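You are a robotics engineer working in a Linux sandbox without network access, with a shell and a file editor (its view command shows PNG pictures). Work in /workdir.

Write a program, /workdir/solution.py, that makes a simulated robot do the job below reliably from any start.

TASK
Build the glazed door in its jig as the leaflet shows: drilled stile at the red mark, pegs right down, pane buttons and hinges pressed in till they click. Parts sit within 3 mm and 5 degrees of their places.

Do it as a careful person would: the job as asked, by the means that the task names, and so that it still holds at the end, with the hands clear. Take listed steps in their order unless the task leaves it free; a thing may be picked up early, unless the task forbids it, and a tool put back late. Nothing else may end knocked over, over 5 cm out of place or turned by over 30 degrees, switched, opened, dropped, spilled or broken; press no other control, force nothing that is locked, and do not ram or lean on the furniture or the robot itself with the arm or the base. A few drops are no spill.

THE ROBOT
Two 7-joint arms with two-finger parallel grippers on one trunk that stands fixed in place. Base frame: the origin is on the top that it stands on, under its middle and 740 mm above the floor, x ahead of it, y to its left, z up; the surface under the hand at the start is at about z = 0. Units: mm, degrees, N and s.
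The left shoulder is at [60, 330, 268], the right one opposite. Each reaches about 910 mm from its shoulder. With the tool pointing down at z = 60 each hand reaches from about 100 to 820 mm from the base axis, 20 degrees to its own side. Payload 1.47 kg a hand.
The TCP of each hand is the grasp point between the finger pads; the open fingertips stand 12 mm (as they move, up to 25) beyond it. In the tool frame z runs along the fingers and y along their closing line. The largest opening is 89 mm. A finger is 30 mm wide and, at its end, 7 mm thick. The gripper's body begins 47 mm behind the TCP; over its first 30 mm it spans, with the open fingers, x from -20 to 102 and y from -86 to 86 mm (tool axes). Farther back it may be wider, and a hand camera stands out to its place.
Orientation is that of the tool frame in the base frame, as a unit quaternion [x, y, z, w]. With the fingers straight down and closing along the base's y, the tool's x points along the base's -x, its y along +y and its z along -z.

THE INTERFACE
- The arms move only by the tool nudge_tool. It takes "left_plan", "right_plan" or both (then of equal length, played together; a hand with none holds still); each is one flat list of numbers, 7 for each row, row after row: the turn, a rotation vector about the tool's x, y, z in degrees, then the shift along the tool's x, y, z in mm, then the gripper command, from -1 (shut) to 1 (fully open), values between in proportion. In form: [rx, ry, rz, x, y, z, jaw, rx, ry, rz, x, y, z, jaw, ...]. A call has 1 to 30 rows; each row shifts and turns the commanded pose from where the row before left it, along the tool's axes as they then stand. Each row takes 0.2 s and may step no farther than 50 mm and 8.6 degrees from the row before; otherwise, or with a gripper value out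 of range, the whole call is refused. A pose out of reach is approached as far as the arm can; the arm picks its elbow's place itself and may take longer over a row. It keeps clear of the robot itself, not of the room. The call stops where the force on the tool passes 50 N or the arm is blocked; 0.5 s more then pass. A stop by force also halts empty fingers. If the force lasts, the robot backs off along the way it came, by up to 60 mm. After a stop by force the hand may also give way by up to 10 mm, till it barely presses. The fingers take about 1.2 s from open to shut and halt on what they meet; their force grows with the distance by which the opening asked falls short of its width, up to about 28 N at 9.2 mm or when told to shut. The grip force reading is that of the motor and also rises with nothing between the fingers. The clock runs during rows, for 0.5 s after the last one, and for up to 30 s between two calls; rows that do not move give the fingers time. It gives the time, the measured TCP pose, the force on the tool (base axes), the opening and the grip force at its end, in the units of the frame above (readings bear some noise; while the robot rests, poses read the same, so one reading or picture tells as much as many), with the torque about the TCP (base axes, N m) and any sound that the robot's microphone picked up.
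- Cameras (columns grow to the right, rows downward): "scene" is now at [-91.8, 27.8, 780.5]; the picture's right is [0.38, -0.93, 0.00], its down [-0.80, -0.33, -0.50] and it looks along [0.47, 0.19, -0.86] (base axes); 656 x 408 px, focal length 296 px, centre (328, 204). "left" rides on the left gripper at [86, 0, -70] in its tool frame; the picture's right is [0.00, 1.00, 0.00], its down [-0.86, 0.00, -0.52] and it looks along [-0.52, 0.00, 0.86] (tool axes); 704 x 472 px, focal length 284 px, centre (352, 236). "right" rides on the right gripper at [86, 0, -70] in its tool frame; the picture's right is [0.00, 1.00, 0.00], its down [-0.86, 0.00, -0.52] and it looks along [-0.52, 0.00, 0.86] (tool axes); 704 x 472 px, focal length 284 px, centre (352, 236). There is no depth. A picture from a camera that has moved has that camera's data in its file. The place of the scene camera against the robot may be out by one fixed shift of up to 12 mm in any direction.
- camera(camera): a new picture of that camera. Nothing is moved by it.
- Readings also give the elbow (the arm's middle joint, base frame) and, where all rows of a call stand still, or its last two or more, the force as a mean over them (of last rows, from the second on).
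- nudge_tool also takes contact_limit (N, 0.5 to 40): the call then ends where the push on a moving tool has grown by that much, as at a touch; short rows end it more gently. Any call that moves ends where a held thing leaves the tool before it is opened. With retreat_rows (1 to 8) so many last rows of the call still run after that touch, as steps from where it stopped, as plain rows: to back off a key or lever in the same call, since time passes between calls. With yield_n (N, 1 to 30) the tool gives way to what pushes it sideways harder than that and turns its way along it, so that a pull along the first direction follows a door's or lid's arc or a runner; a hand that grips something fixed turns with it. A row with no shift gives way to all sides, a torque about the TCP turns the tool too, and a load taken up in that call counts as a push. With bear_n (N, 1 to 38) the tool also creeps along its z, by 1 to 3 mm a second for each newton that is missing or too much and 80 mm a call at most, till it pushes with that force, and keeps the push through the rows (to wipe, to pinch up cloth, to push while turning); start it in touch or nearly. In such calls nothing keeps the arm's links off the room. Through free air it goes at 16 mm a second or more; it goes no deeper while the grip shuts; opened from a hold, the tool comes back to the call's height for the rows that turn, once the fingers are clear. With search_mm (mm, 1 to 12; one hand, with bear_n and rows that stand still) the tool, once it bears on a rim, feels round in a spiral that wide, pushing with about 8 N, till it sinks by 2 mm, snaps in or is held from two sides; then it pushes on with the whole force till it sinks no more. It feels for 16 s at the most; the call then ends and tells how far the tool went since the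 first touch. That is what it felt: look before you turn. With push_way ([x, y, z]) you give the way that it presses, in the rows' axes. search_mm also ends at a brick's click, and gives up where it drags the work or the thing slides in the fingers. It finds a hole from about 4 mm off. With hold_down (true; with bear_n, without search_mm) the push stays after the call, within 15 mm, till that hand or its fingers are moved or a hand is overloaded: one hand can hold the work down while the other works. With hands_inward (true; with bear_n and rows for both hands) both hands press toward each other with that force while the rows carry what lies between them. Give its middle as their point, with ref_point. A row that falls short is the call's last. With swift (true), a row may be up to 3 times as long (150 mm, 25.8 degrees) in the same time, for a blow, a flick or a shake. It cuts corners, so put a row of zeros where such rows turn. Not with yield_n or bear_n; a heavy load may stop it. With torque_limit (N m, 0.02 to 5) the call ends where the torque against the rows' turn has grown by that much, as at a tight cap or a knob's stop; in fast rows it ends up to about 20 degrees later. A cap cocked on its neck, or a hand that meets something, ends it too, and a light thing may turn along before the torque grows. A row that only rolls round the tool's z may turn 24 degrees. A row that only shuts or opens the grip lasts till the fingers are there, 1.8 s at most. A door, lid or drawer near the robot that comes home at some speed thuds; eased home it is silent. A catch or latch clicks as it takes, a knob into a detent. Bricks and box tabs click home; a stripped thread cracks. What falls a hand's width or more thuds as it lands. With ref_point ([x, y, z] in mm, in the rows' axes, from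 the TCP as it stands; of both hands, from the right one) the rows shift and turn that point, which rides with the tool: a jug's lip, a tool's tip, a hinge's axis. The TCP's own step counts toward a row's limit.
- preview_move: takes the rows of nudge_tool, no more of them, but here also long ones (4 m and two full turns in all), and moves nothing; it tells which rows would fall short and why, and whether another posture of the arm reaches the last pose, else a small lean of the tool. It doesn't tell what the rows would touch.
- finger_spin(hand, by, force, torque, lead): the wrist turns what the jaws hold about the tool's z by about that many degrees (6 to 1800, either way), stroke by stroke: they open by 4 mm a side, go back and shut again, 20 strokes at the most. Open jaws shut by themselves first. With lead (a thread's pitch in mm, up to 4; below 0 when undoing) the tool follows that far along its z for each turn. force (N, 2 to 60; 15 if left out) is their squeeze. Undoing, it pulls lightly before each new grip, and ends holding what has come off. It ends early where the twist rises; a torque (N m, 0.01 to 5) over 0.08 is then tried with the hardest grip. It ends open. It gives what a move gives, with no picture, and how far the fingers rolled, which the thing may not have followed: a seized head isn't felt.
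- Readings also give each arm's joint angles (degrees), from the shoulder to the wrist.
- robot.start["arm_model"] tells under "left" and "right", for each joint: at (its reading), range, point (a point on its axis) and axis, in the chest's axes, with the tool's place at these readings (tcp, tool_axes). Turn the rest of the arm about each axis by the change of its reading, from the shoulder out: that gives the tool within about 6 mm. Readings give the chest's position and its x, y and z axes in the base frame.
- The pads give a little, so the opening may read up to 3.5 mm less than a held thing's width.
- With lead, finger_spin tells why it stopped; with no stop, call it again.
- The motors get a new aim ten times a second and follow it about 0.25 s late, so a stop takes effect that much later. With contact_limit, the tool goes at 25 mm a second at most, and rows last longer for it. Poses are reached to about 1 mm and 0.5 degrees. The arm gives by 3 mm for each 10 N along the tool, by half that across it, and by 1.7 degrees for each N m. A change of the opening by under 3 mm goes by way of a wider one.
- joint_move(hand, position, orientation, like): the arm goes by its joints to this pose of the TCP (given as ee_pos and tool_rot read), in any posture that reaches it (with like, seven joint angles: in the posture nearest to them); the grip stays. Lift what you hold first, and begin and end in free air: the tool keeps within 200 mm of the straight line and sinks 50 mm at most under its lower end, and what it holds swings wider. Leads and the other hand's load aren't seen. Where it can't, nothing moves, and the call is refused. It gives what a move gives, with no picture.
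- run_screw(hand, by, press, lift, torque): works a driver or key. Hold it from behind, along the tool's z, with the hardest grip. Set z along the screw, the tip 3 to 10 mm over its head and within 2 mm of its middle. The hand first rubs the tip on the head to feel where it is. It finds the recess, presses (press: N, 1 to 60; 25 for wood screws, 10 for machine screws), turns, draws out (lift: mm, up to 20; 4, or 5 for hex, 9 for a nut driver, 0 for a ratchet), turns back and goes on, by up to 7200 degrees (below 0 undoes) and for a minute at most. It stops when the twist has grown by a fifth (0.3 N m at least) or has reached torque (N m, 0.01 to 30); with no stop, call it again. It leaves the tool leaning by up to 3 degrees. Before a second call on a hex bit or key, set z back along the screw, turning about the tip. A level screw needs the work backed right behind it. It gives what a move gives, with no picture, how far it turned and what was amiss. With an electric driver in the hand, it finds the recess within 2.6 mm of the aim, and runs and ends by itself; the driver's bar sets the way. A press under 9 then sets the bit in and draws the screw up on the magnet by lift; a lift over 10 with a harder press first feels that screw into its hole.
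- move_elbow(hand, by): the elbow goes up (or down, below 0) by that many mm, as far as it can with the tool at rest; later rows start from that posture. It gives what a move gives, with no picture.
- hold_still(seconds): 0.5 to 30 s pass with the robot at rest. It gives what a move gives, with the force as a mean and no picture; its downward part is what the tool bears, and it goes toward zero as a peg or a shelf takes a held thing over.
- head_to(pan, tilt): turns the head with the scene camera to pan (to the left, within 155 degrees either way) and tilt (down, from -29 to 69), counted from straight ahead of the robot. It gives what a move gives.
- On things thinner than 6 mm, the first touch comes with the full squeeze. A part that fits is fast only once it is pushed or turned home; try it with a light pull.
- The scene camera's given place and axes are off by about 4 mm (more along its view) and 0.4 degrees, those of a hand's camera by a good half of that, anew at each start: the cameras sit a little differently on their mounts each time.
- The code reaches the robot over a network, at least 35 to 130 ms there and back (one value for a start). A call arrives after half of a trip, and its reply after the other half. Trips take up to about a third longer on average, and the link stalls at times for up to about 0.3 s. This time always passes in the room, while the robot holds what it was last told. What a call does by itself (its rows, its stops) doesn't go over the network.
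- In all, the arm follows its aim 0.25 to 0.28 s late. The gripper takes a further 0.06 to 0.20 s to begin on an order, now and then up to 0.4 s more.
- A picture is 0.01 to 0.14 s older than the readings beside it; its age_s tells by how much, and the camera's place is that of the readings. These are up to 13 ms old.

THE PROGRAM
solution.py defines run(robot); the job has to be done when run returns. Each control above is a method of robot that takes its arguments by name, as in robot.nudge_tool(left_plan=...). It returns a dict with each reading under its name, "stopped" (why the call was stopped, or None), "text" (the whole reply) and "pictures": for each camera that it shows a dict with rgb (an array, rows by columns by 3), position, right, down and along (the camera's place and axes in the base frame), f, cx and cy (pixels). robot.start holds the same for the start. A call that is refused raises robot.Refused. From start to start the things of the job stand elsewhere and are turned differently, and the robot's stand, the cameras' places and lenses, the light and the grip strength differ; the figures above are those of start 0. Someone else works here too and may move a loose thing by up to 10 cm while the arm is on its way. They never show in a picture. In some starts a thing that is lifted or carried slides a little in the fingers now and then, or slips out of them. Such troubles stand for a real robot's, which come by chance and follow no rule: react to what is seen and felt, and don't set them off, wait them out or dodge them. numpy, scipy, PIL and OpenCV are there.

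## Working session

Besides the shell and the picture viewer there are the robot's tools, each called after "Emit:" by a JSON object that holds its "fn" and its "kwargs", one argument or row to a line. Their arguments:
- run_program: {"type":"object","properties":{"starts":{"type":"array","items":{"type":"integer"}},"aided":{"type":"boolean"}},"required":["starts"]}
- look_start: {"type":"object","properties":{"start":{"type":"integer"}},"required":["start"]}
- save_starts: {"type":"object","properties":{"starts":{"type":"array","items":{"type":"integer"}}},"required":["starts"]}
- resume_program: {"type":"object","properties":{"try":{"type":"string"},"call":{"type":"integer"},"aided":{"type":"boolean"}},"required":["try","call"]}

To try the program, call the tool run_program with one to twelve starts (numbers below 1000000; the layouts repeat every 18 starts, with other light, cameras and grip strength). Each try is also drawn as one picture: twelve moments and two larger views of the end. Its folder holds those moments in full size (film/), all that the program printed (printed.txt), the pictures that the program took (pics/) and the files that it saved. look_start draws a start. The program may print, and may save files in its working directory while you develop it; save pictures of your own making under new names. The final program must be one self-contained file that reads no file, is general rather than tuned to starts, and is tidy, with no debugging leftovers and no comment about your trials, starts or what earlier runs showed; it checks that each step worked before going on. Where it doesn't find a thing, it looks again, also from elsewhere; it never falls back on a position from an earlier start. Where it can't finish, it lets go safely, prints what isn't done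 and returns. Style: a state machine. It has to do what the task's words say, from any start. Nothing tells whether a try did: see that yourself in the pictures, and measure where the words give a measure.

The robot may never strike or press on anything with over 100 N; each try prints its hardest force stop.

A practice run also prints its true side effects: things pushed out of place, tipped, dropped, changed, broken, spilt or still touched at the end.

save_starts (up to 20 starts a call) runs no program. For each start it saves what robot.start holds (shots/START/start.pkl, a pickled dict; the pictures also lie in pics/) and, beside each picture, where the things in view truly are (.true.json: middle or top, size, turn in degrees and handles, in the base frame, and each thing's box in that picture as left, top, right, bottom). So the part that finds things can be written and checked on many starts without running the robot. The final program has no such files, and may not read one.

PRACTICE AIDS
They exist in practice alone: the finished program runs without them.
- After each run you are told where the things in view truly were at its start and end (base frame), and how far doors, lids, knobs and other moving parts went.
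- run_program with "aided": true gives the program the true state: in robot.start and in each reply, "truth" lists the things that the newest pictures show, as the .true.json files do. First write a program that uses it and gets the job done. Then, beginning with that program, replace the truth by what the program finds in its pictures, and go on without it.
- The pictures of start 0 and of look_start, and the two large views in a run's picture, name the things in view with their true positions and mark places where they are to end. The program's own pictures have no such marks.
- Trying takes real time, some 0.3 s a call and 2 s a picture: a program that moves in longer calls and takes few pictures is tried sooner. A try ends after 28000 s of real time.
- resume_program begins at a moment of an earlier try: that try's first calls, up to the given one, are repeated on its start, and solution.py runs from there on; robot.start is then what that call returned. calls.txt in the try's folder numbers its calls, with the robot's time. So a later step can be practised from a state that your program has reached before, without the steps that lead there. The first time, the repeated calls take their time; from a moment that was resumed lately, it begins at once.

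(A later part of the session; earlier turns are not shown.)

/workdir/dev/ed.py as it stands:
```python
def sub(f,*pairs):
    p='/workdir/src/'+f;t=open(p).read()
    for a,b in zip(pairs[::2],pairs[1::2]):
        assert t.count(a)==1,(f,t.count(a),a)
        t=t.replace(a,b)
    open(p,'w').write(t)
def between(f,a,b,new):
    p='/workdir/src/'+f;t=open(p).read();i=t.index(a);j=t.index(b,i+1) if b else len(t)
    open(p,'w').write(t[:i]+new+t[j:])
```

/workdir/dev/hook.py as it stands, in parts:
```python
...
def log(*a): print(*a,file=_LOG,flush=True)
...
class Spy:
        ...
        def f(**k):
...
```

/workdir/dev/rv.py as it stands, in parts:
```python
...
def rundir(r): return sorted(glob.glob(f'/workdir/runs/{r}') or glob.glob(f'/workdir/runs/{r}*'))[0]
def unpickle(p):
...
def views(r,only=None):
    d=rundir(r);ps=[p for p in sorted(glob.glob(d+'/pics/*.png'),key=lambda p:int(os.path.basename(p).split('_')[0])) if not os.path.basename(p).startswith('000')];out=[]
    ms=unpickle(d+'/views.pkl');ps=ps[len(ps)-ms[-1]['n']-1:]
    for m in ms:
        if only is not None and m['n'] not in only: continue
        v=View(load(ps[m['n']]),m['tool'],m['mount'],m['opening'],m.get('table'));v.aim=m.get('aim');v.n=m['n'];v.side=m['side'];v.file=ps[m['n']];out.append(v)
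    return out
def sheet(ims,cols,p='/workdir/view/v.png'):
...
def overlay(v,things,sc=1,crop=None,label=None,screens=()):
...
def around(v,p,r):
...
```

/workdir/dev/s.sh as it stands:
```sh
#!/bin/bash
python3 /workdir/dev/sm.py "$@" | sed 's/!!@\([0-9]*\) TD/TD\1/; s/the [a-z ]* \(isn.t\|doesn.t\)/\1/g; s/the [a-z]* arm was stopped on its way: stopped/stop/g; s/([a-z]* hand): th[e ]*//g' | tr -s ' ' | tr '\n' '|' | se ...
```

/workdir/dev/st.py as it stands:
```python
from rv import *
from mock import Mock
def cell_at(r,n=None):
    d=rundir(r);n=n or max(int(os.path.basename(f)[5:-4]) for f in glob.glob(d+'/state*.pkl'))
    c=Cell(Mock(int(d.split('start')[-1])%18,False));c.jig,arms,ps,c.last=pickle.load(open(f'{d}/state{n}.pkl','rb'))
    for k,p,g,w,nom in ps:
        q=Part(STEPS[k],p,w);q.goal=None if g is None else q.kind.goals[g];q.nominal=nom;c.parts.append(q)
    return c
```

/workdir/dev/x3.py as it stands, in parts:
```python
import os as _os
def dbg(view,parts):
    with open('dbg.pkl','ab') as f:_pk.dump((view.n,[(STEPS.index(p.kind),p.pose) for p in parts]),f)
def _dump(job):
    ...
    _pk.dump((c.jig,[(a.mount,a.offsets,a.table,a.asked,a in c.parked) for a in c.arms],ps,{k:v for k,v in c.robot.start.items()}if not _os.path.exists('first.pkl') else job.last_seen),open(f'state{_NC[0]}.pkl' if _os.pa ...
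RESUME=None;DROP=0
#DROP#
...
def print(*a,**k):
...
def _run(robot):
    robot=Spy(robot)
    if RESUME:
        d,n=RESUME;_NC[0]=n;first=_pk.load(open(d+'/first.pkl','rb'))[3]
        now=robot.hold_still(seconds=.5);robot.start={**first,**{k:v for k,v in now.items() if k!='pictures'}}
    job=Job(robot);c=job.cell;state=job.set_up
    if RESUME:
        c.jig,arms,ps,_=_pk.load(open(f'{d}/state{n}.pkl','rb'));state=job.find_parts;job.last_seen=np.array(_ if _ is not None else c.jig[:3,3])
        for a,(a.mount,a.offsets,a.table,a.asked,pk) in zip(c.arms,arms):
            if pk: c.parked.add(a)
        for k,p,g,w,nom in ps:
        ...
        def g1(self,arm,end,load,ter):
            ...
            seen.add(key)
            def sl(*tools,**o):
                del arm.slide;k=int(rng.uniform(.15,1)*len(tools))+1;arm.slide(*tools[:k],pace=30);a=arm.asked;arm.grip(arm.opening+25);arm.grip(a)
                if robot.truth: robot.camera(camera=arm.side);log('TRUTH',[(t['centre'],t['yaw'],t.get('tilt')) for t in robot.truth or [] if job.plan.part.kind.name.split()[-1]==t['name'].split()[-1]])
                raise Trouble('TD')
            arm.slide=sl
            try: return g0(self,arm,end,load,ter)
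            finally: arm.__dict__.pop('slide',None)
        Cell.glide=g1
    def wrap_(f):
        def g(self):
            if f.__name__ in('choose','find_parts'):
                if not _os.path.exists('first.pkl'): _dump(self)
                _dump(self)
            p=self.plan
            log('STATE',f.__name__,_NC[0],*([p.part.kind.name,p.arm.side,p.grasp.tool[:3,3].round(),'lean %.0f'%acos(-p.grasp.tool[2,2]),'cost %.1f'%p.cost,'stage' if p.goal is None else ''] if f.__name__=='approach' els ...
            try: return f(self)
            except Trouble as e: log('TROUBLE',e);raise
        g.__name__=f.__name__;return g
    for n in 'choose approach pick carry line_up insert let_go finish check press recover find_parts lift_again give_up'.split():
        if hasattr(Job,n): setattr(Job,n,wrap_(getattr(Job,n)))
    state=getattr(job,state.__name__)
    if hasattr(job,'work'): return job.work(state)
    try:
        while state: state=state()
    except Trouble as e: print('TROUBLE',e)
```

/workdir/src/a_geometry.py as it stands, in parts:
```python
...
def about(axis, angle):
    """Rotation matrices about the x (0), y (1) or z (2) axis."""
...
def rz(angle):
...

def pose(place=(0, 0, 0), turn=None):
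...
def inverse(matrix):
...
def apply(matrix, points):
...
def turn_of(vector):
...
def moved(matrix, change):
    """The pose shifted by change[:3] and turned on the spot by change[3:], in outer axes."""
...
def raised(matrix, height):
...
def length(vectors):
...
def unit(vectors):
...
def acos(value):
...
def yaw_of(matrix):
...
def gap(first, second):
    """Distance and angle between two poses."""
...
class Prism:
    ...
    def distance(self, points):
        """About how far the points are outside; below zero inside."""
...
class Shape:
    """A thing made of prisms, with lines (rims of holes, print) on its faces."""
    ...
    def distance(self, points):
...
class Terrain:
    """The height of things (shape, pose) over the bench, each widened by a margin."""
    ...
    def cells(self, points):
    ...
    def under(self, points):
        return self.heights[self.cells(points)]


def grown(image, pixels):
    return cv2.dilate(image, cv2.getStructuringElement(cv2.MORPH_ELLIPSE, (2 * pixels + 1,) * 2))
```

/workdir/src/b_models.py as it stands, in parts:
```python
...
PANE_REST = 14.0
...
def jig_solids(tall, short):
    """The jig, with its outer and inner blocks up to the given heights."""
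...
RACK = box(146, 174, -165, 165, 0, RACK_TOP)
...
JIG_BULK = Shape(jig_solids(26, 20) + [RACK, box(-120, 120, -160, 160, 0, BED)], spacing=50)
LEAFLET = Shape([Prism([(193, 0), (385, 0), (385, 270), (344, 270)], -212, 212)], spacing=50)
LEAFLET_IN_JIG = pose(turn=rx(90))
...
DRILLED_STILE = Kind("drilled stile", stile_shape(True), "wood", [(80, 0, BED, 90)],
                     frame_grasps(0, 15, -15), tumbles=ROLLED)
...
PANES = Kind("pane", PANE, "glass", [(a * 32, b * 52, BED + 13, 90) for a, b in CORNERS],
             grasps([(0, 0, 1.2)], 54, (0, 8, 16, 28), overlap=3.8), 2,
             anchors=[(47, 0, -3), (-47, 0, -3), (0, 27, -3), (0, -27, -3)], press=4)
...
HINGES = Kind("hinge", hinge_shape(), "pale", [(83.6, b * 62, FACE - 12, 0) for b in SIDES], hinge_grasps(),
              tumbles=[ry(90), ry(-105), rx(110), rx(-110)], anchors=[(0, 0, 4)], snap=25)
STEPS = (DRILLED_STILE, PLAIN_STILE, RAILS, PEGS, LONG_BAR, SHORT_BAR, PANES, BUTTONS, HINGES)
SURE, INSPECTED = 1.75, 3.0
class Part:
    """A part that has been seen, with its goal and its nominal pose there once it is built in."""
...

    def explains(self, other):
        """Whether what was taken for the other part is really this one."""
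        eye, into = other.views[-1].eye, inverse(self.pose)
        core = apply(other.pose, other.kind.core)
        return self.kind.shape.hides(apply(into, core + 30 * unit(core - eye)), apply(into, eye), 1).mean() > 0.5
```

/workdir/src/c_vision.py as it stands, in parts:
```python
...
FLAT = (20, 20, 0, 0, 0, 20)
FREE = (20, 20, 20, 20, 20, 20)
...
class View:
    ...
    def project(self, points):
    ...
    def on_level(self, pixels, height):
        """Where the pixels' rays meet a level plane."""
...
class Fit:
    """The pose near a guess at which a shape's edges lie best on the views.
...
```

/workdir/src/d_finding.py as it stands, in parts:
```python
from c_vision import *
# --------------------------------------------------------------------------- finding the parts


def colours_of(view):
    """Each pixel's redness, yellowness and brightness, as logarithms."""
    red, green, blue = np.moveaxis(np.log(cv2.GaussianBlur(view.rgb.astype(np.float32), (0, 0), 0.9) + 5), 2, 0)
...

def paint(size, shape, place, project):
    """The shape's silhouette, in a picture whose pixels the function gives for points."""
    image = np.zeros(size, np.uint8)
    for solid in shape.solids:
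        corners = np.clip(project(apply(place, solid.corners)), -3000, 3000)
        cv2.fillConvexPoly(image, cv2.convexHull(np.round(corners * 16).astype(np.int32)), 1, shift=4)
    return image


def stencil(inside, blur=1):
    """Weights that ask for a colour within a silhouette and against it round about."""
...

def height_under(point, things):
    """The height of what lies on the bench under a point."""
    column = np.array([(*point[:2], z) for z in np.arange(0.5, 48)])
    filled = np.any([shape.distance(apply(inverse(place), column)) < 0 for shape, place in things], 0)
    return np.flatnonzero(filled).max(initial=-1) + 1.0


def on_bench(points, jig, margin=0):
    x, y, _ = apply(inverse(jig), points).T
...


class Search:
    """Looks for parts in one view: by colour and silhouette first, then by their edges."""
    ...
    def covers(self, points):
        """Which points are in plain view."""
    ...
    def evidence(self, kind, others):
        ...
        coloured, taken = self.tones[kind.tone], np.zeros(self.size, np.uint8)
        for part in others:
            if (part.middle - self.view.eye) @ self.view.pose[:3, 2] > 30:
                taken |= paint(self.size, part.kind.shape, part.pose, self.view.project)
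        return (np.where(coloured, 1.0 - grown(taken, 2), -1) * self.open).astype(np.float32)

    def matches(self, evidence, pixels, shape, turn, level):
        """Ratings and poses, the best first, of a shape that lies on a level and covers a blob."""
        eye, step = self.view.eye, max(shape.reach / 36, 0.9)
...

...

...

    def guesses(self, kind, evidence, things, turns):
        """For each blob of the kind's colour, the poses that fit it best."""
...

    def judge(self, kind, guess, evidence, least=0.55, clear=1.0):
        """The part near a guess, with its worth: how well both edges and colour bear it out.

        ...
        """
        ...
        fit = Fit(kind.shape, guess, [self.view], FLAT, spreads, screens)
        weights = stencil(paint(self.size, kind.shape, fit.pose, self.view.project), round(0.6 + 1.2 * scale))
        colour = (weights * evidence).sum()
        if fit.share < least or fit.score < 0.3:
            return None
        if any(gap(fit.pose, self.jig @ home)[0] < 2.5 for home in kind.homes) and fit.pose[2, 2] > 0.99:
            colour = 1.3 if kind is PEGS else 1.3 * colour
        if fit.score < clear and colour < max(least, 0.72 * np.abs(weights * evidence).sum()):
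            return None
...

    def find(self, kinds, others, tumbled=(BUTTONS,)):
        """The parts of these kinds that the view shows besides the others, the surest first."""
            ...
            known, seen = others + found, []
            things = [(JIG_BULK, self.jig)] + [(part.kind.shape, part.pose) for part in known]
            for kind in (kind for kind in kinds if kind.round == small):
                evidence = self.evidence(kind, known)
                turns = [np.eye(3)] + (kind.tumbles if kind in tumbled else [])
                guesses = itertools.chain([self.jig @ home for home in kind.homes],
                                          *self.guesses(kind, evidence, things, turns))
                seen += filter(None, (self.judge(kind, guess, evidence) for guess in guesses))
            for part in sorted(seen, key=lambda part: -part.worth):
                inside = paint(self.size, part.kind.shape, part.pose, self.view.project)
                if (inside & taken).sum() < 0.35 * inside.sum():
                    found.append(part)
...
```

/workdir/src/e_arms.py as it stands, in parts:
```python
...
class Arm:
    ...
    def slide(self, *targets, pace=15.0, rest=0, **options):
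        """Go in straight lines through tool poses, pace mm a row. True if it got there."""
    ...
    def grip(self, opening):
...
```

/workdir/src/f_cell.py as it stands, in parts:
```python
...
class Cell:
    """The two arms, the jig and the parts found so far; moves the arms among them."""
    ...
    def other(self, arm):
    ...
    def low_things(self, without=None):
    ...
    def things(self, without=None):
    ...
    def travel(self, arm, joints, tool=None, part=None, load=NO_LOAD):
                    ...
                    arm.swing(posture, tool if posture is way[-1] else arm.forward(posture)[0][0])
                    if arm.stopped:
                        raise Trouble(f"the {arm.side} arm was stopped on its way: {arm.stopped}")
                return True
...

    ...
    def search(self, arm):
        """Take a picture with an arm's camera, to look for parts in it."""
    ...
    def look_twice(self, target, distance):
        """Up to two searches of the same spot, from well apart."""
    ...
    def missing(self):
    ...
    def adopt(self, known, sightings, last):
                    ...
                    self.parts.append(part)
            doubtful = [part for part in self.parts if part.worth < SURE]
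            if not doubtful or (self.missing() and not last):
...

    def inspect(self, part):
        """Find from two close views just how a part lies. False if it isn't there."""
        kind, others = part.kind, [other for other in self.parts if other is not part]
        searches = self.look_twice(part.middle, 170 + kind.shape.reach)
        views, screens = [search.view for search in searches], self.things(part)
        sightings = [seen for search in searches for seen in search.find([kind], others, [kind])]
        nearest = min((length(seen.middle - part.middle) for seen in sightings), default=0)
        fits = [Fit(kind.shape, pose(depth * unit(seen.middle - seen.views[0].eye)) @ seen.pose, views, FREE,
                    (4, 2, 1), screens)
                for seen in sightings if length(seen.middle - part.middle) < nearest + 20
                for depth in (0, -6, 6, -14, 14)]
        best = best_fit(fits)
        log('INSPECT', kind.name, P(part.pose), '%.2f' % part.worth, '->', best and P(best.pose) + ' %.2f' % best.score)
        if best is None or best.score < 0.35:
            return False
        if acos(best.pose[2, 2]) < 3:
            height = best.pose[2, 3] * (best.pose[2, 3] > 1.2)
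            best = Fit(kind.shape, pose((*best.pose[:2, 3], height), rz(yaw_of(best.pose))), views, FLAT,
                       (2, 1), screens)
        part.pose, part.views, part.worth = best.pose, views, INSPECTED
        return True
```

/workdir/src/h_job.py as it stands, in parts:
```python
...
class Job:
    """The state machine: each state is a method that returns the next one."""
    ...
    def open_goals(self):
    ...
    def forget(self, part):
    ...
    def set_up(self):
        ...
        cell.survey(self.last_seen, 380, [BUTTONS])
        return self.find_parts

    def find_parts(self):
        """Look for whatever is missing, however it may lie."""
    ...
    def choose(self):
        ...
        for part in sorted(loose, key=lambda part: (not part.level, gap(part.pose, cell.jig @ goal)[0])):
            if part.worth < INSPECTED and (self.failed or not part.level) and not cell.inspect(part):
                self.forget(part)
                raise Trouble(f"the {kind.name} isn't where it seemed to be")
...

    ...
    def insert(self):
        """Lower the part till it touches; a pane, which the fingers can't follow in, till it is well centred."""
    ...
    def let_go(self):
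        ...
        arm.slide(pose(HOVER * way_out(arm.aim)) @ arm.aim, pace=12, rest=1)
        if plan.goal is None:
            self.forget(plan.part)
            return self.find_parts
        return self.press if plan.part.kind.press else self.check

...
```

```bash
cd /workdir/dev && cat > /tmp/e.py <<'E'
import sys;sys.path.insert(0,'/workdir/dev')
from ed import *
sub('a_geometry.py','''        return self.heights[self.cells(points)]
''','''        return self.heights[self.cells(points)]

    def settled(self, shape, place):
        """About the pose in which a shape comes to rest if it is let down from the given one."""
        middle, turn = apply(place, shape.middle), place[:3, :3]
        points = shape.points[::1 + len(shape.points) // 200] - shape.middle
        for step in (8, 2):
            turns = turn_of(step * np.array(list(itertools.product(range(-3, 4), range(-3, 4), [0])))) @ turn
            arms = points @ turns.transpose(0, 2, 1)
            heights = (self.under(middle + arms) - arms[..., 2]).max(1)
            turn, middle[2] = turns[heights.argmin()], heights.min()
        return pose(middle, turn) @ pose(-shape.middle)
''')
sub('b_models.py','LEAFLET = ','JIG_TIMBER = Shape(jig_solids(22.3, 17.2)[1:] + [RACK], spacing=50)\nLEAFLET = ',
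'''    def explains(self''','''    def overlaps(self, other):
        """Whether both would fill the same room."""
        core = apply(inverse(other.pose) @ self.pose, self.kind.core)
        return (other.kind.shape.distance(core) < -0.5).mean() > 0.15 + 0.5 * (other.kind is not self.kind)

    def explains(self''')
sub('d_finding.py','''        for part in others:
            if (part.middle - self.view.eye) @ self.view.pose[:3, 2] > 30:
                taken |= paint(self.size, part.kind.shape, part.pose, self.view.project)
''','''        timber = [(JIG_TIMBER, self.jig)] * (kind.tone in ("wood", "brown"))
        for shape, place in timber + [(part.kind.shape, part.pose) for part in others
                                      if kind.tone == part.kind.tone or {kind.tone, part.kind.tone} != {"wood", "pale"}
                                      and part.goal is None]:
            if (apply(place, shape.middle) - self.view.eye) @ self.view.pose[:3, 2] > 30:
                taken |= paint(self.size, shape, place, self.view.project)
''')
between('d_finding.py','    def guesses(','    def judge(','''    def blobs(self, kind, evidence, least):
        """The patches of a kind's colour that are of about its size, as (spot, pixels)."""
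        count, labels, boxes, _ = cv2.connectedComponentsWithStats(
            cv2.morphologyEx((evidence > 0).astype(np.uint8), cv2.MORPH_OPEN, np.ones((3, 3))))
        size = np.prod(np.sort(np.ptp(kind.shape.corners, axis=0))[::2])
        for label in range(1, count):
            left, top, wide, high, area = boxes[label]
            pixels = np.argwhere(labels[top:top + high, left:left + wide] == label)[:, ::-1] + (left, top)
            spot, beside, below = self.view.on_level(pixels.mean(0) + [(0, 0), (1, 0), (0, 1)], 10)
            area = area * length(np.cross(beside - spot, below - spot))
            if least * size < area < 9 * kind.shape.reach ** 2 and on_bench(spot, self.jig, -30):
                yield spot, pixels

    def guesses(self, kind, evidence, pixels, terrain, turns):
        """Ratings and poses, the best first, in which a part may make up a blob."""
        levels = set(terrain.under(np.array([self.view.on_level(pixels.mean(0), z) for z in (10, 25, 36)])).round())
        levels |= {PANE_REST} if kind is PANES else {0.0}
        return sorted((match for turn in turns for level in levels
                       for match in self.matches(evidence, pixels, kind.shape, turn, level)),
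                      key=lambda match: -match[0])

    def colour(self, kind, place, evidence):
        """How well the colours bear out a part in a pose, and how well they could at best."""
        scale = self.view.focal / length(place[:3, 3] - self.view.eye)
        votes = evidence * stencil(paint(self.size, kind.shape, place, self.view.project), round(0.6 + 1.2 * scale))
        return votes.sum(), np.abs(votes).sum()

    def near(self, part, evidence, terrain):
        """The likeliest poses of a part that may have tumbled from where it was last seen."""
        kind, eye = part.kind, self.view.eye
        rated = sorted((match for spot, pixels in self.blobs(kind, evidence, 0.12)
                        if length((spot - part.middle)[:2]) < kind.shape.reach + 70
                        for match in self.guesses(kind, evidence, pixels, terrain, [np.eye(3)] + kind.tumbles)[:16]),
                       key=lambda match: -match[0])
        guesses = [moved(part.pose, np.array([x, y, 0, 0, 0, yaw])) for x, y, yaw in ASTRAY]
        for _, place in rated[:32]:
            middle = apply(place, kind.shape.middle)
            height = apply(terrain.settled(kind.shape, place), kind.shape.middle)[2]
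            guesses.append(pose((middle - eye) * (height - middle[2]) / (middle - eye)[2]) @ place)
        guesses = [part.pose] + [place for _, place in rated[:10]] \\
            + [terrain.settled(kind.shape, guess) for guess in guesses]
        fits = [Fit(kind.shape, guess, [self.view], (20, 20, 4, 8, 8, 20), (6, 3, 2), self.screens, 0.3)
                for guess in guesses]
        found = []
        for fit in sorted(fits, key=lambda fit: -fit.score * min(1, fit.share / 0.6)
                          - self.colour(kind, fit.pose, evidence)[0] / 2):
            if len(found) < 6 and all(max(gap(fit.pose, place)) > 3 for place in found):
                found.append(fit.pose)
        return found

''')
sub('d_finding.py','''        weights = stencil(paint(self.size, kind.shape, fit.pose, self.view.project), round(0.6 + 1.2 * scale))
        colour = (weights * evidence).sum()
        if fit.share < least or fit.score < 0.3:
            return None
        if any(gap(fit.pose, self.jig @ home)[0] < 2.5 for home in kind.homes) and fit.pose[2, 2] > 0.99:
''','''        if fit.share < least or fit.score < 0.3:
            return None
        colour, at_best = self.colour(kind, fit.pose, evidence)
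        if any(gap(fit.pose, self.jig @ home)[0] < 2.5 for home in kind.homes) and fit.pose[2, 2] > 0.99:
''','0.72 * np.abs(weights * evidence).sum()','0.72 * at_best',
'''            things = [(JIG_BULK, self.jig)] + [(part.kind.shape, part.pose) for part in known]
''','''            terrain = Terrain([(JIG_BULK, self.jig)] + [(part.kind.shape, part.pose) for part in known])
''','''                guesses = itertools.chain([self.jig @ home for home in kind.homes],
                                          *self.guesses(kind, evidence, things, turns))
''','''                guesses = [self.jig @ home for home in kind.homes]
                for _, pixels in self.blobs(kind, evidence, 0.3):
                    rated = self.guesses(kind, evidence, pixels, terrain, turns)
                    guesses += [place for rating, place in rated[:4] if rating > max(0.5, rated[0][0] - 0.12)]
''','''                if (inside & taken).sum() < 0.35 * inside.sum():''','''                if (inside & taken).sum() < 0.35 * inside.sum() and not any(map(part.overlaps, others)):''',
'''finding the parts

''','''finding the parts

ASTRAY = [(0, 0, 0), (8, 0, 0), (-8, 0, 0), (0, 8, 0), (0, -8, 0), (0, 0, 7), (0, 0, -7)]

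''','''"""Ratings and poses, the best first, of a shape that lies on a level and covers a blob."""''','''"""Ratings and poses of a shape that lies on a level and covers a blob."""''')
between('d_finding.py','def height_under(','def on_bench(','')
between('f_cell.py','    def inspect(',None,'''    def inspect(self, part):
        """Find from two close views just how a part lies. False if it isn't there."""
        return self.locate(part, self.look_twice(part.middle * (1, 1, 0.5), 180 + part.kind.shape.reach))

    def locate(self, part, searches):
        kind, others = part.kind, [other for other in self.parts if other is not part]
        views, screens = [search.view for search in searches], self.things(part)
        terrain = Terrain(self.low_things(part))
        evidence = {search: search.evidence(kind, others) for search in searches}
        dbg(views, [part], others, self.jig)

        def worth(fit):
            if any(map(Part(kind, fit.pose).overlaps, others)) or apply(fit.pose, kind.shape.corners)[:, 2].min() < -3:
                return 0.0
            colour = np.mean([search.colour(kind, fit.pose, evidence[search])[0] for search in searches])
            return fit.score * min(1, fit.share / 0.5) + colour / 2

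        guesses = [pose(depth * unit(place[:3, 3] - search.view.eye)) @ place for search in searches
                   for place in search.near(part, evidence[search], terrain) for depth in (0, -7, 7)]
        best = max((Fit(kind.shape, guess, views, FREE, (4, 2, 1), screens) for guess in guesses),
                   key=worth, default=None)
        log('INSPECT', kind.name, part.middle.round(), '%.2f' % part.worth, '->', best and (apply(best.pose, kind.shape.middle).round(1).tolist(), 'tilt %.0f %.2f %.2f' % (acos(best.pose[2, 2]), best.score, worth(best))))
        if best is None or worth(best) < 0.72:
            return False
        if acos(best.pose[2, 2]) < 3 - kind.shape.reach / 65:
            height = best.pose[2, 3] * (best.pose[2, 3] > 1.2)
            best = Fit(kind.shape, pose((*best.pose[:2, 3], height), rz(yaw_of(best.pose))), views, FLAT,
                       (2, 1), screens)
        part.pose, part.views, part.worth = best.pose, views, INSPECTED
        return True

    def in_rack(self, part):
        return part.level and any(gap(part.pose, self.jig @ home)[0] < 2.5 for home in part.kind.homes)
''')
sub('f_cell.py','if part.worth < SURE]','if part.worth < SURE and not self.in_rack(part)]',
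'''                if arm.stopped:
                        raise''','''                if arm.stopped:
                        raise''')
sub('h_job.py','''            if part.worth < INSPECTED and (self.failed or not part.level) and not cell.inspect(part):
''','''            doubtful = part.worth < INSPECTED and (self.failed or not part.level) and not cell.in_rack(part)
            if doubtful and not cell.inspect(part):
''','''        if plan.goal is None:
            self.forget(plan.part)
            return self.find_parts
''','''        if plan.goal is None:
            return self.look_again
''','''        self.forget(plan.part)
        arm.grip(max(''','''        self.held = None
        arm.grip(max(''','''rest=1)
        return self.find_parts
''','''rest=1)
        return self.look_again

    def look_again(self):
        """Look closely at where the part was last, and farther afield if it isn't there."""
        part, self.plan = self.plan.part, None
        if self.cell.in_rack(part) or not self.cell.inspect(part):
            self.forget(part)
        return self.find_parts
''')
t=open('/workdir/dev/x3.py').read()
t=t.replace("def dbg(view,parts):\n","""def dbg(view,parts,others=None,jig=None):
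    if others is not None:
        with open('insp.pkl','ab') as f:return _pk.dump(([v.n for v in view],[(STEPS.index(p.kind),p.pose,p.goal) for p in parts+others],jig,_R[0].truth),f)
""").replace("    robot=Spy(robot)\n","    robot=Spy(robot);_R.append(robot)\n").replace("RESUME=None;","_R=[];RESUME=None;").replace("lift_again give_up","lift_again give_up look_again")
t=t.replace("arm.grip(arm.opening+25);arm.grip(a)","arm.grip(arm.opening+25);arm.slide(raised(arm.aim,25));arm.grip(a)").replace("""                if robot.truth: robot.camera""","""                if 0: robot.camera""")
t=t.replace("        Cell.glide=g1\n","""        Cell.glide=g1
        def give_up(self):
            k,g=self.open_goals()[0];log('STATE give_up')
            if k.tone=='wood': return
            ls=[p for p in c.parts if p.kind is k and p.goal is None]
            if k in c.missing(): ls=[Part(k,pose((-200,900,0)),3)];c.parts+=ls
            ls[0].goal=g;self.tries=0;self.failed=[];return self.choose
        Job.give_up=give_up
""")
open('/workdir/dev/x3.py','w').write(t)
E
python3 /tmp/e.py; cat > /tmp/a.py <<'E'
import sys;sys.path.insert(0,'/workdir/dev')
from st import *
import time,builtins
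builtins.log=print
r='015_start0';c=cell_at(r,36);ns=[m['n'] for m in unpickle(rundir(r)+'/views.pkl')][-2:]
p=[p for p in c.parts if p.kind is DRILLED_STILE][0];p.pose=pose((313,289,40),rz(5));t=time.time()
c.locate(p,[Search(v,c.jig,c.screens()) for v in views(r,ns)]);print(time.time()-t)
r='015_start10';c=cell_at(r,85);hs=[p for p in c.parts if p.kind is HINGES];print([p.middle for p in hs]);ims=[]
for v in views(r,range(8,20)):
    s=Search(v,c.jig,c.screens())
    for h in hs:
        if s.covers(h.middle[None])[0]:
            e=s.evidence(HINGES,[]);f=Fit(HINGES.shape,h.pose,[v],FLAT,(2,1));got=[q for q in s.find([HINGES],[]) if length(q.middle-h.middle)<30]
            print(v.n,h.middle.round(),round(f.score,2),np.round(s.colour(HINGES,f.pose,e),2),len(got))
            cr=around(v,h.middle,40);v.rgb=v.rgb.copy();ims.append(overlay(v,[],2,cr,str(v.n)));v.rgb[e>0]=(0,255,0);ims.append(overlay(v,[(HINGES.shape,f.pose)],2,cr,str(v.n)))
sheet(ims[:16],8)
E
python3 /tmp/a.py 2>&1 | tail -22
```

```text
INSPECT drilled stile [313. 292.  49.] 2.34 -> ([313.0, 289.1, 24.5], 'tilt 18 0.80 1.27')
6.928596258163452
[array([545.08, 391.56,  30.1 ]), array([582.82, 531.7 ,  30.1 ])]
9 [545. 392.  30.] 0.41 [0.64 1.  ] 0
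12 [545. 392.  30.] 0.43 [0.68 1.  ] 0
13 [583. 532.  30.] 0.4 [0.54 1.  ] 0
14 [545. 392.  30.] 0.42 [0.87 1.  ] 1
14 [583. 532.  30.] 0.48 [0.64 1.  ] 0
15 [545. 392.  30.] 0.44 [0.63 1.  ] 0
15 [583. 532.  30.] 0.49 [0.55 0.87] 0
16 [545. 392.  30.] 0.46 [0.41 0.67] 0
18 [545. 392.  30.] 0.4 [0.75 1.  ] 1
18 [583. 532.  30.] 0.47 [0.58 1.  ] 0
```

View /workdir/view/v.png

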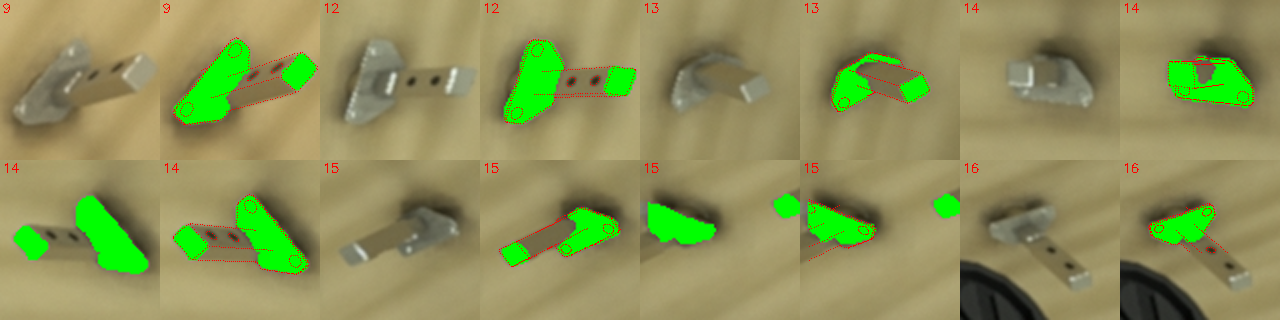

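```bash
cd /workdir/dev && cat > /tmp/e.py <<'E'
import sys;sys.path.insert(0,'/workdir/dev')
from ed import *
between('d_finding.py','def paint(','def on_bench(','''def filled(size, clouds, place, project):
    """The hulls of clouds of points, in a picture whose pixels the function gives for points."""
    image = np.zeros(size, np.uint8)
    for points in clouds:
        corners = np.clip(project(apply(place, points)), -3000, 3000)
        cv2.fillConvexPoly(image, cv2.convexHull(np.round(corners * 16).astype(np.int32)), 1, shift=4)
    return image


def paint(size, shape, place, project):
    return filled(size, [solid.corners for solid in shape.solids], place, project)


def stencil(size, shape, place, project, blur=1):
    """Weights that ask for a colour within a silhouette and against it round about.

    A hinge mirrors the bench, so only its faces that look up count.
    """
    inside = paint(size, shape, place, project)
    core, ring = inside & (1 - grown(1 - inside, 1)), grown(inside, 3 * blur) - grown(inside, blur)
    if shape is HINGES.shape:
        core &= filled(size, [solid.corners[solid.corners @ normal > limit - 0.01] for solid in shape.solids
                              for normal, limit in zip(solid.normals, solid.limits) if normal @ place[2, :3] > 0.5],
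                       place, project)
    return (core / max(core.sum(), 1) - ring / max(ring.sum(), 1)).astype(np.float32) / 2


''')
sub('d_finding.py','self.blobs(kind, evidence, 0.3)','self.blobs(kind, evidence, 0.24)')
E
python3 /tmp/e.py; python3 /tmp/a.py 2>&1 | tail -10 | tr '\n' '|'; cat t_find.py | head -40
```

```text
  File "/workdir/src/d_finding.py", line 127, in guesses|    return sorted((match for turn in turns for level in levels|                   for match in self.matches(evidence, pixels, kind.shape, turn, level)),|                  key=lambda match: -match[0])|  File "/workdir/src/d_finding.py", line 128, in <genexpr>|    for match in self.matches(evidence, pixels, kind.shape, turn, level)),|                 ~~~~~~~~~~~~^^^^^^^^^^^^^^^^^^^^^^^^^^^^^^^^^^^^^^^^^^^|  File "/workdir/src/d_finding.py", line 104, in matches|    weights = stencil(paint((2 * half + 1,) * 2, shape, place, flatten))|TypeError: stencil() missing 3 required positional arguments: 'shape', 'place', and 'project'|from rv import *
import time
from multiprocessing import Pool
def screens(jig): return [(LEAFLET, jig @ LEAFLET_IN_JIG), (WALL, jig), (TRUNK, pose())]
def job(r):
    cv2.setNumThreads(1)
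    jig=pickle.load(open(rundir(r)+'/cal.pkl','rb'))[0];al=[];t0=time.time()
    tab={s:table_colour(View(load(rundir(r)+f'/pics/000_{s}.png'))) for s in('left','right')}
    for v in views(r)[:8]:
        v.table=tab[v.side];al+=Search(v,jig,screens(jig)).find(STEPS,[])
    ps=[]
    for p in sorted(al,key=lambda p:-p.worth):
        if not any(p.clashes(q) for q in ps): ps.append(p)
    s=''
    for p in sorted(ps,key=lambda p:STEPS.index(p.kind)):
        q=inverse(jig)@p.pose;k=p.kind
        s+=f' {k.name[:2]+k.name[-1:]}({q[0,3]:.0f},{q[1,3]:.0f},{q[2,3]:.0f}|{p.worth:.1f} v{p.views[0].n})'
    return r+' %.0fs'%(time.time()-t0)+s
for s in Pool(6).map(job,sys.argv[1:]): print(s)
```

```bash
cd /workdir && wc -l src/*.py && cat src/d_finding.py
```

```text
  263 src/a_geometry.py
  251 src/b_models.py
  180 src/c_vision.py
  202 src/d_finding.py
  290 src/e_arms.py
  220 src/f_cell.py
  129 src/g_planning.py
  368 src/h_job.py
 1903 total
from c_vision import *
# --------------------------------------------------------------------------- finding the parts

ASTRAY = [(0, 0, 0), (8, 0, 0), (-8, 0, 0), (0, 8, 0), (0, -8, 0), (0, 0, 7), (0, 0, -7)]


def colours_of(view):
    """Each pixel's redness, yellowness and brightness, as logarithms."""
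    red, green, blue = np.moveaxis(np.log(cv2.GaussianBlur(view.rgb.astype(np.float32), (0, 0), 0.9) + 5), 2, 0)
    return np.dstack([red - green, green - blue, green])


def table_colour(view):
    colours = colours_of(view)
    red, yellow, bright = np.moveaxis(colours, 2, 0)
    return np.median(colours[(red > 0) & (red < 0.24) & (yellow > 0.26) & (bright > 4.3)], 0)


def filled(size, clouds, place, project):
    """The hulls of clouds of points, in a picture whose pixels the function gives for points."""
    image = np.zeros(size, np.uint8)
    for points in clouds:
        corners = np.clip(project(apply(place, points)), -3000, 3000)
        cv2.fillConvexPoly(image, cv2.convexHull(np.round(corners * 16).astype(np.int32)), 1, shift=4)
    return image


def paint(size, shape, place, project):
    return filled(size, [solid.corners for solid in shape.solids], place, project)


def stencil(size, shape, place, project, blur=1):
    """Weights that ask for a colour within a silhouette and against it round about.

    A hinge mirrors the bench, so only its faces that look up count.
    """
    inside = paint(size, shape, place, project)
    core, ring = inside & (1 - grown(1 - inside, 1)), grown(inside, 3 * blur) - grown(inside, blur)
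    if shape is HINGES.shape:
        core &= filled(size, [solid.corners[solid.corners @ normal > limit - 0.01] for solid in shape.solids
                              for normal, limit in zip(solid.normals, solid.limits) if normal @ place[2, :3] > 0.5],
                       place, project)
    return (core / max(core.sum(), 1) - ring / max(ring.sum(), 1)).astype(np.float32) / 2


def on_bench(points, jig, margin=0):
    x, y, _ = apply(inverse(jig), points).T
    return np.min([x - BENCH[0], BENCH[1] - x, y - BENCH[2], BENCH[3] - y], 0) > margin


class Search:
    """Looks for parts in one view: by colour and silhouette first, then by their edges."""

    def __init__(self, view, jig, screens):
        self.view, self.jig, self.screens = view, jig, screens
        rows, columns = self.size = view.rgb.shape[:2]
        points = view.on_level(np.dstack(np.meshgrid(np.arange(1.5, columns, 4), np.arange(1.5, rows, 4))), 10)
        seen = self.covers(points.reshape(-1, 3)).reshape(points.shape[:2])
        self.open = cv2.resize(seen.astype(np.uint8), (columns, rows), interpolation=cv2.INTER_NEAREST)
        red, yellow, bright = np.moveaxis(colours_of(view) - view.table, 2, 0)
        bare = (np.abs(red) < 0.03) & (np.abs(yellow) < 0.08) & (self.open > 0)
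        bright = bright - (np.median(bright[bare]) if bare.sum() > 5000 else 0)
        self.tones = {"wood": (red - 0.15 * yellow > 0.035) & (red - yellow < 0.07),
                      "brown": (red > 0.13) & (bright < -0.7),
                      "pale": (yellow < -0.11) & (red > -0.16) & (red < 0.01),
                      "glass": (red < -0.06) & (bright - 5 * yellow > 1.08)}

    def covers(self, points):
        """Which points are in plain view."""
        away = points - self.view.eye
        seen = length(away[:, :2]) < -2.2 * away[:, 2]
        seen[seen] = self.view.shows(points[seen], self.screens)
        return seen

    def evidence(self, kind, others):
        """1 where the picture has the kind's colour, -1 where not, 0 where that tells nothing."""
        coloured, taken = self.tones[kind.tone], np.zeros(self.size, np.uint8)
        timber = [(JIG_TIMBER, self.jig)] * (kind.tone in ("wood", "brown"))
        for shape, place in timber + [(part.kind.shape, part.pose) for part in others
                                      if kind.tone == part.kind.tone or {kind.tone, part.kind.tone} != {"wood", "pale"}
                                      and part.goal is None]:
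            if (apply(place, shape.middle) - self.view.eye) @ self.view.pose[:3, 2] > 30:
                taken |= paint(self.size, shape, place, self.view.project)
        return (np.where(coloured, 1.0 - grown(taken, 2), -1) * self.open).astype(np.float32)

    def matches(self, evidence, pixels, shape, turn, level):
        """Ratings and poses of a shape that lies on a level and covers a blob."""
        eye, step = self.view.eye, max(shape.reach / 36, 0.9)
        height = level - ((shape.corners - shape.middle) @ turn[2]).min()
        blob = self.view.on_level(pixels, height)
        middle = (blob.min(0) + blob.max(0)) / 2
        half = int(1.6 * shape.reach / step)
        play = int(min(np.ptp(blob, axis=0).max() / 2 / step + 4, 110))
        ticks = np.arange(-half - play, half + play + 1) * step
        grid = middle + np.stack(np.meshgrid(ticks, ticks, 0), -1)[:, :, 0]
        patch = cv2.remap(evidence, self.view.project(grid).astype(np.float32), None, cv2.INTER_LINEAR)

        def flatten(points):
            return (eye + (points - eye) * (height - eye[2]) / (points - eye)[:, 2:] - middle)[:, :2] / step + half

        found = []
        for yaw in range(0, 360, 4 if shape.reach > 45 else 12):
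            place = pose(middle, rz(yaw) @ turn) @ pose(-shape.middle)
            weights = stencil(paint((2 * half + 1,) * 2, shape, place, flatten))
            _, rating, _, spot = cv2.minMaxLoc(cv2.matchTemplate(patch, weights, cv2.TM_CCORR))
            found.append((rating, pose((*(np.array(spot) - play) * step, 0)) @ place))
        return [match for k, match in enumerate(found)
                if found[k - 1][0] < match[0] >= found[(k + 1) % len(found)][0]]

    def blobs(self, kind, evidence, least):
        """The patches of a kind's colour that are of about its size, as (spot, pixels)."""
        count, labels, boxes, _ = cv2.connectedComponentsWithStats(
            cv2.morphologyEx((evidence > 0).astype(np.uint8), cv2.MORPH_OPEN, np.ones((3, 3))))
        size = np.prod(np.sort(np.ptp(kind.shape.corners, axis=0))[::2])
        for label in range(1, count):
            left, top, wide, high, area = boxes[label]
            pixels = np.argwhere(labels[top:top + high, left:left + wide] == label)[:, ::-1] + (left, top)
            spot, beside, below = self.view.on_level(pixels.mean(0) + [(0, 0), (1, 0), (0, 1)], 10)
            area = area * length(np.cross(beside - spot, below - spot))
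            if least * size < area < 9 * kind.shape.reach ** 2 and on_bench(spot, self.jig, -30):
                yield spot, pixels

    def guesses(self, kind, evidence, pixels, terrain, turns):
        """Ratings and poses, the best first, in which a part may make up a blob."""
        levels = set(terrain.under(np.array([self.view.on_level(pixels.mean(0), z) for z in (10, 25, 36)])).round())
        levels |= {PANE_REST} if kind is PANES else {0.0}
        return sorted((match for turn in turns for level in levels
                       for match in self.matches(evidence, pixels, kind.shape, turn, level)),
                      key=lambda match: -match[0])

    def colour(self, kind, place, evidence):
        """How well the colours bear out a part in a pose, and how well they could at best."""
        scale = self.view.focal / length(place[:3, 3] - self.view.eye)
        votes = evidence * stencil(paint(self.size, kind.shape, place, self.view.project), round(0.6 + 1.2 * scale))
        return votes.sum(), np.abs(votes).sum()

    def near(self, part, evidence, terrain):
        """The likeliest poses of a part that may have tumbled from where it was last seen."""
        kind, eye = part.kind, self.view.eye
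        rated = sorted((match for spot, pixels in self.blobs(kind, evidence, 0.12)
                        if length((spot - part.middle)[:2]) < kind.shape.reach + 70
                        for match in self.guesses(kind, evidence, pixels, terrain, [np.eye(3)] + kind.tumbles)[:16]),
                       key=lambda match: -match[0])
        guesses = [moved(part.pose, np.array([x, y, 0, 0, 0, yaw])) for x, y, yaw in ASTRAY]
        for _, place in rated[:32]:
            middle = apply(place, kind.shape.middle)
            height = apply(terrain.settled(kind.shape, place), kind.shape.middle)[2]
            guesses.append(pose((middle - eye) * (height - middle[2]) / (middle - eye)[2]) @ place)
        guesses = [part.pose] + [place for _, place in rated[:10]] \
            + [terrain.settled(kind.shape, guess) for guess in guesses]
        fits = [Fit(kind.shape, guess, [self.view], (20, 20, 4, 8, 8, 20), (6, 3, 2), self.screens, 0.3)
                for guess in guesses]
        found = []
        for fit in sorted(fits, key=lambda fit: -fit.score * min(1, fit.share / 0.6)
                          - self.colour(kind, fit.pose, evidence)[0] / 2):
            if len(found) < 6 and all(max(gap(fit.pose, place)) > 3 for place in found):
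                found.append(fit.pose)
        return found

    def judge(self, kind, guess, evidence, least=0.55, clear=1.0):
        """The part near a guess, with its worth: how well both edges and colour bear it out.

        At least so much of it has to be in view, and edges that score as clear suffice.
        A part in the rack counts for more; there, the pegs are of its colour and only edges tell.
        """
        screens = self.screens + [(JIG_BULK, self.jig)]
        scale = self.view.focal / length(guess[:3, 3] - self.view.eye)
        spreads = (4, 2, 1) if kind.shape.reach * scale > 28 else (2, 1)
        fit = Fit(kind.shape, guess, [self.view], FLAT, spreads, screens)
        if fit.share < least or fit.score < 0.3:
            return None
        colour, at_best = self.colour(kind, fit.pose, evidence)
        if any(gap(fit.pose, self.jig @ home)[0] < 2.5 for home in kind.homes) and fit.pose[2, 2] > 0.99:
            colour = 1.3 if kind is PEGS else 1.3 * colour
        if fit.score < clear and colour < max(least, 0.72 * at_best):
            return None
        if fit.score < clear and kind in (DRILLED_STILE, PLAIN_STILE) and fit.pose[2, 2] > 0.9:
            rims = Fit(CUP_RIMS, fit.pose, [self.view], (1, 1, 0, 0, 0, 0.3), (2,), screens)
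            if rims.share < 0.4 or (rims.score > 0.35) != (kind is DRILLED_STILE):
                return None
        return Part(kind, fit.pose, fit.score + colour + fit.share / 2, [self.view])

    def find(self, kinds, others, tumbled=(BUTTONS,)):
        """The parts of these kinds that the view shows besides the others, the surest first."""
        found, taken = [], np.zeros(self.size, np.uint8)
        for small in (False, True):
            known, seen = others + found, []
            terrain = Terrain([(JIG_BULK, self.jig)] + [(part.kind.shape, part.pose) for part in known])
            for kind in (kind for kind in kinds if kind.round == small):
                evidence = self.evidence(kind, known)
                turns = [np.eye(3)] + (kind.tumbles if kind in tumbled else [])
                guesses = [self.jig @ home for home in kind.homes]
                for _, pixels in self.blobs(kind, evidence, 0.24):
                    rated = self.guesses(kind, evidence, pixels, terrain, turns)
                    guesses += [place for rating, place in rated[:4] if rating > max(0.5, rated[0][0] - 0.12)]
                seen += filter(None, (self.judge(kind, guess, evidence) for guess in guesses))
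            for part in sorted(seen, key=lambda part: -part.worth):
                inside = paint(self.size, part.kind.shape, part.pose, self.view.project)
                if (inside & taken).sum() < 0.35 * inside.sum() and not any(map(part.overlaps, others)):
                    found.append(part)
                    taken |= inside
        return found
```

```bash
cd /workdir; cat /tmp/a.py; ls dev runs | head -80
```

```text
import sys;sys.path.insert(0,'/workdir/dev')
from st import *
import time,builtins
builtins.log=print
r='015_start0';c=cell_at(r,36);ns=[m['n'] for m in unpickle(rundir(r)+'/views.pkl')][-2:]
p=[p for p in c.parts if p.kind is DRILLED_STILE][0];p.pose=pose((313,289,40),rz(5));t=time.time()
c.locate(p,[Search(v,c.jig,c.screens()) for v in views(r,ns)]);print(time.time()-t)
r='015_start10';c=cell_at(r,85);hs=[p for p in c.parts if p.kind is HINGES];print([p.middle for p in hs]);ims=[]
for v in views(r,range(8,20)):
    s=Search(v,c.jig,c.screens())
    for h in hs:
        if s.covers(h.middle[None])[0]:
            e=s.evidence(HINGES,[]);f=Fit(HINGES.shape,h.pose,[v],FLAT,(2,1));got=[q for q in s.find([HINGES],[]) if length(q.middle-h.middle)<30]
            print(v.n,h.middle.round(),round(f.score,2),np.round(s.colour(HINGES,f.pose,e),2),len(got))
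            cr=around(v,h.middle,40);v.rgb=v.rgb.copy();ims.append(overlay(v,[],2,cr,str(v.n)));v.rgb[e>0]=(0,255,0);ims.append(overlay(v,[(HINGES.shape,f.pose)],2,cr,str(v.n)))
sheet(ims[:16],8)
dev:
build.py
c0.py
ed.py
fit0.py
fit2.py
fitjig.py
fitparts.py
geo.py
hook.py
jig.pkl
k0.py
kin0.py
lg.sh
lib0.py
mock.py
rv.py
s.sh
sheet.py
show.py
sm.py
sm.sh
smoke.py
st.py
sv.py
t1.py
t_find.py
t_jig.py
t_plan.py
tr.py
x1.py
x2.py
x3.py

runs:
002_start1
003_start0
004_start0
005_start0
006_start19
006_start21
006_start22
006_start25
006_start28
006_start32
007_start1
007_start10
007_start7
008_start10
009_start10
010_start10
011_start10
012_start0
012_start1
012_start4
013_start0
013_start1
013_start4
014_start0
014_start10
014_start13
015_start0
015_start10
015_start13
```

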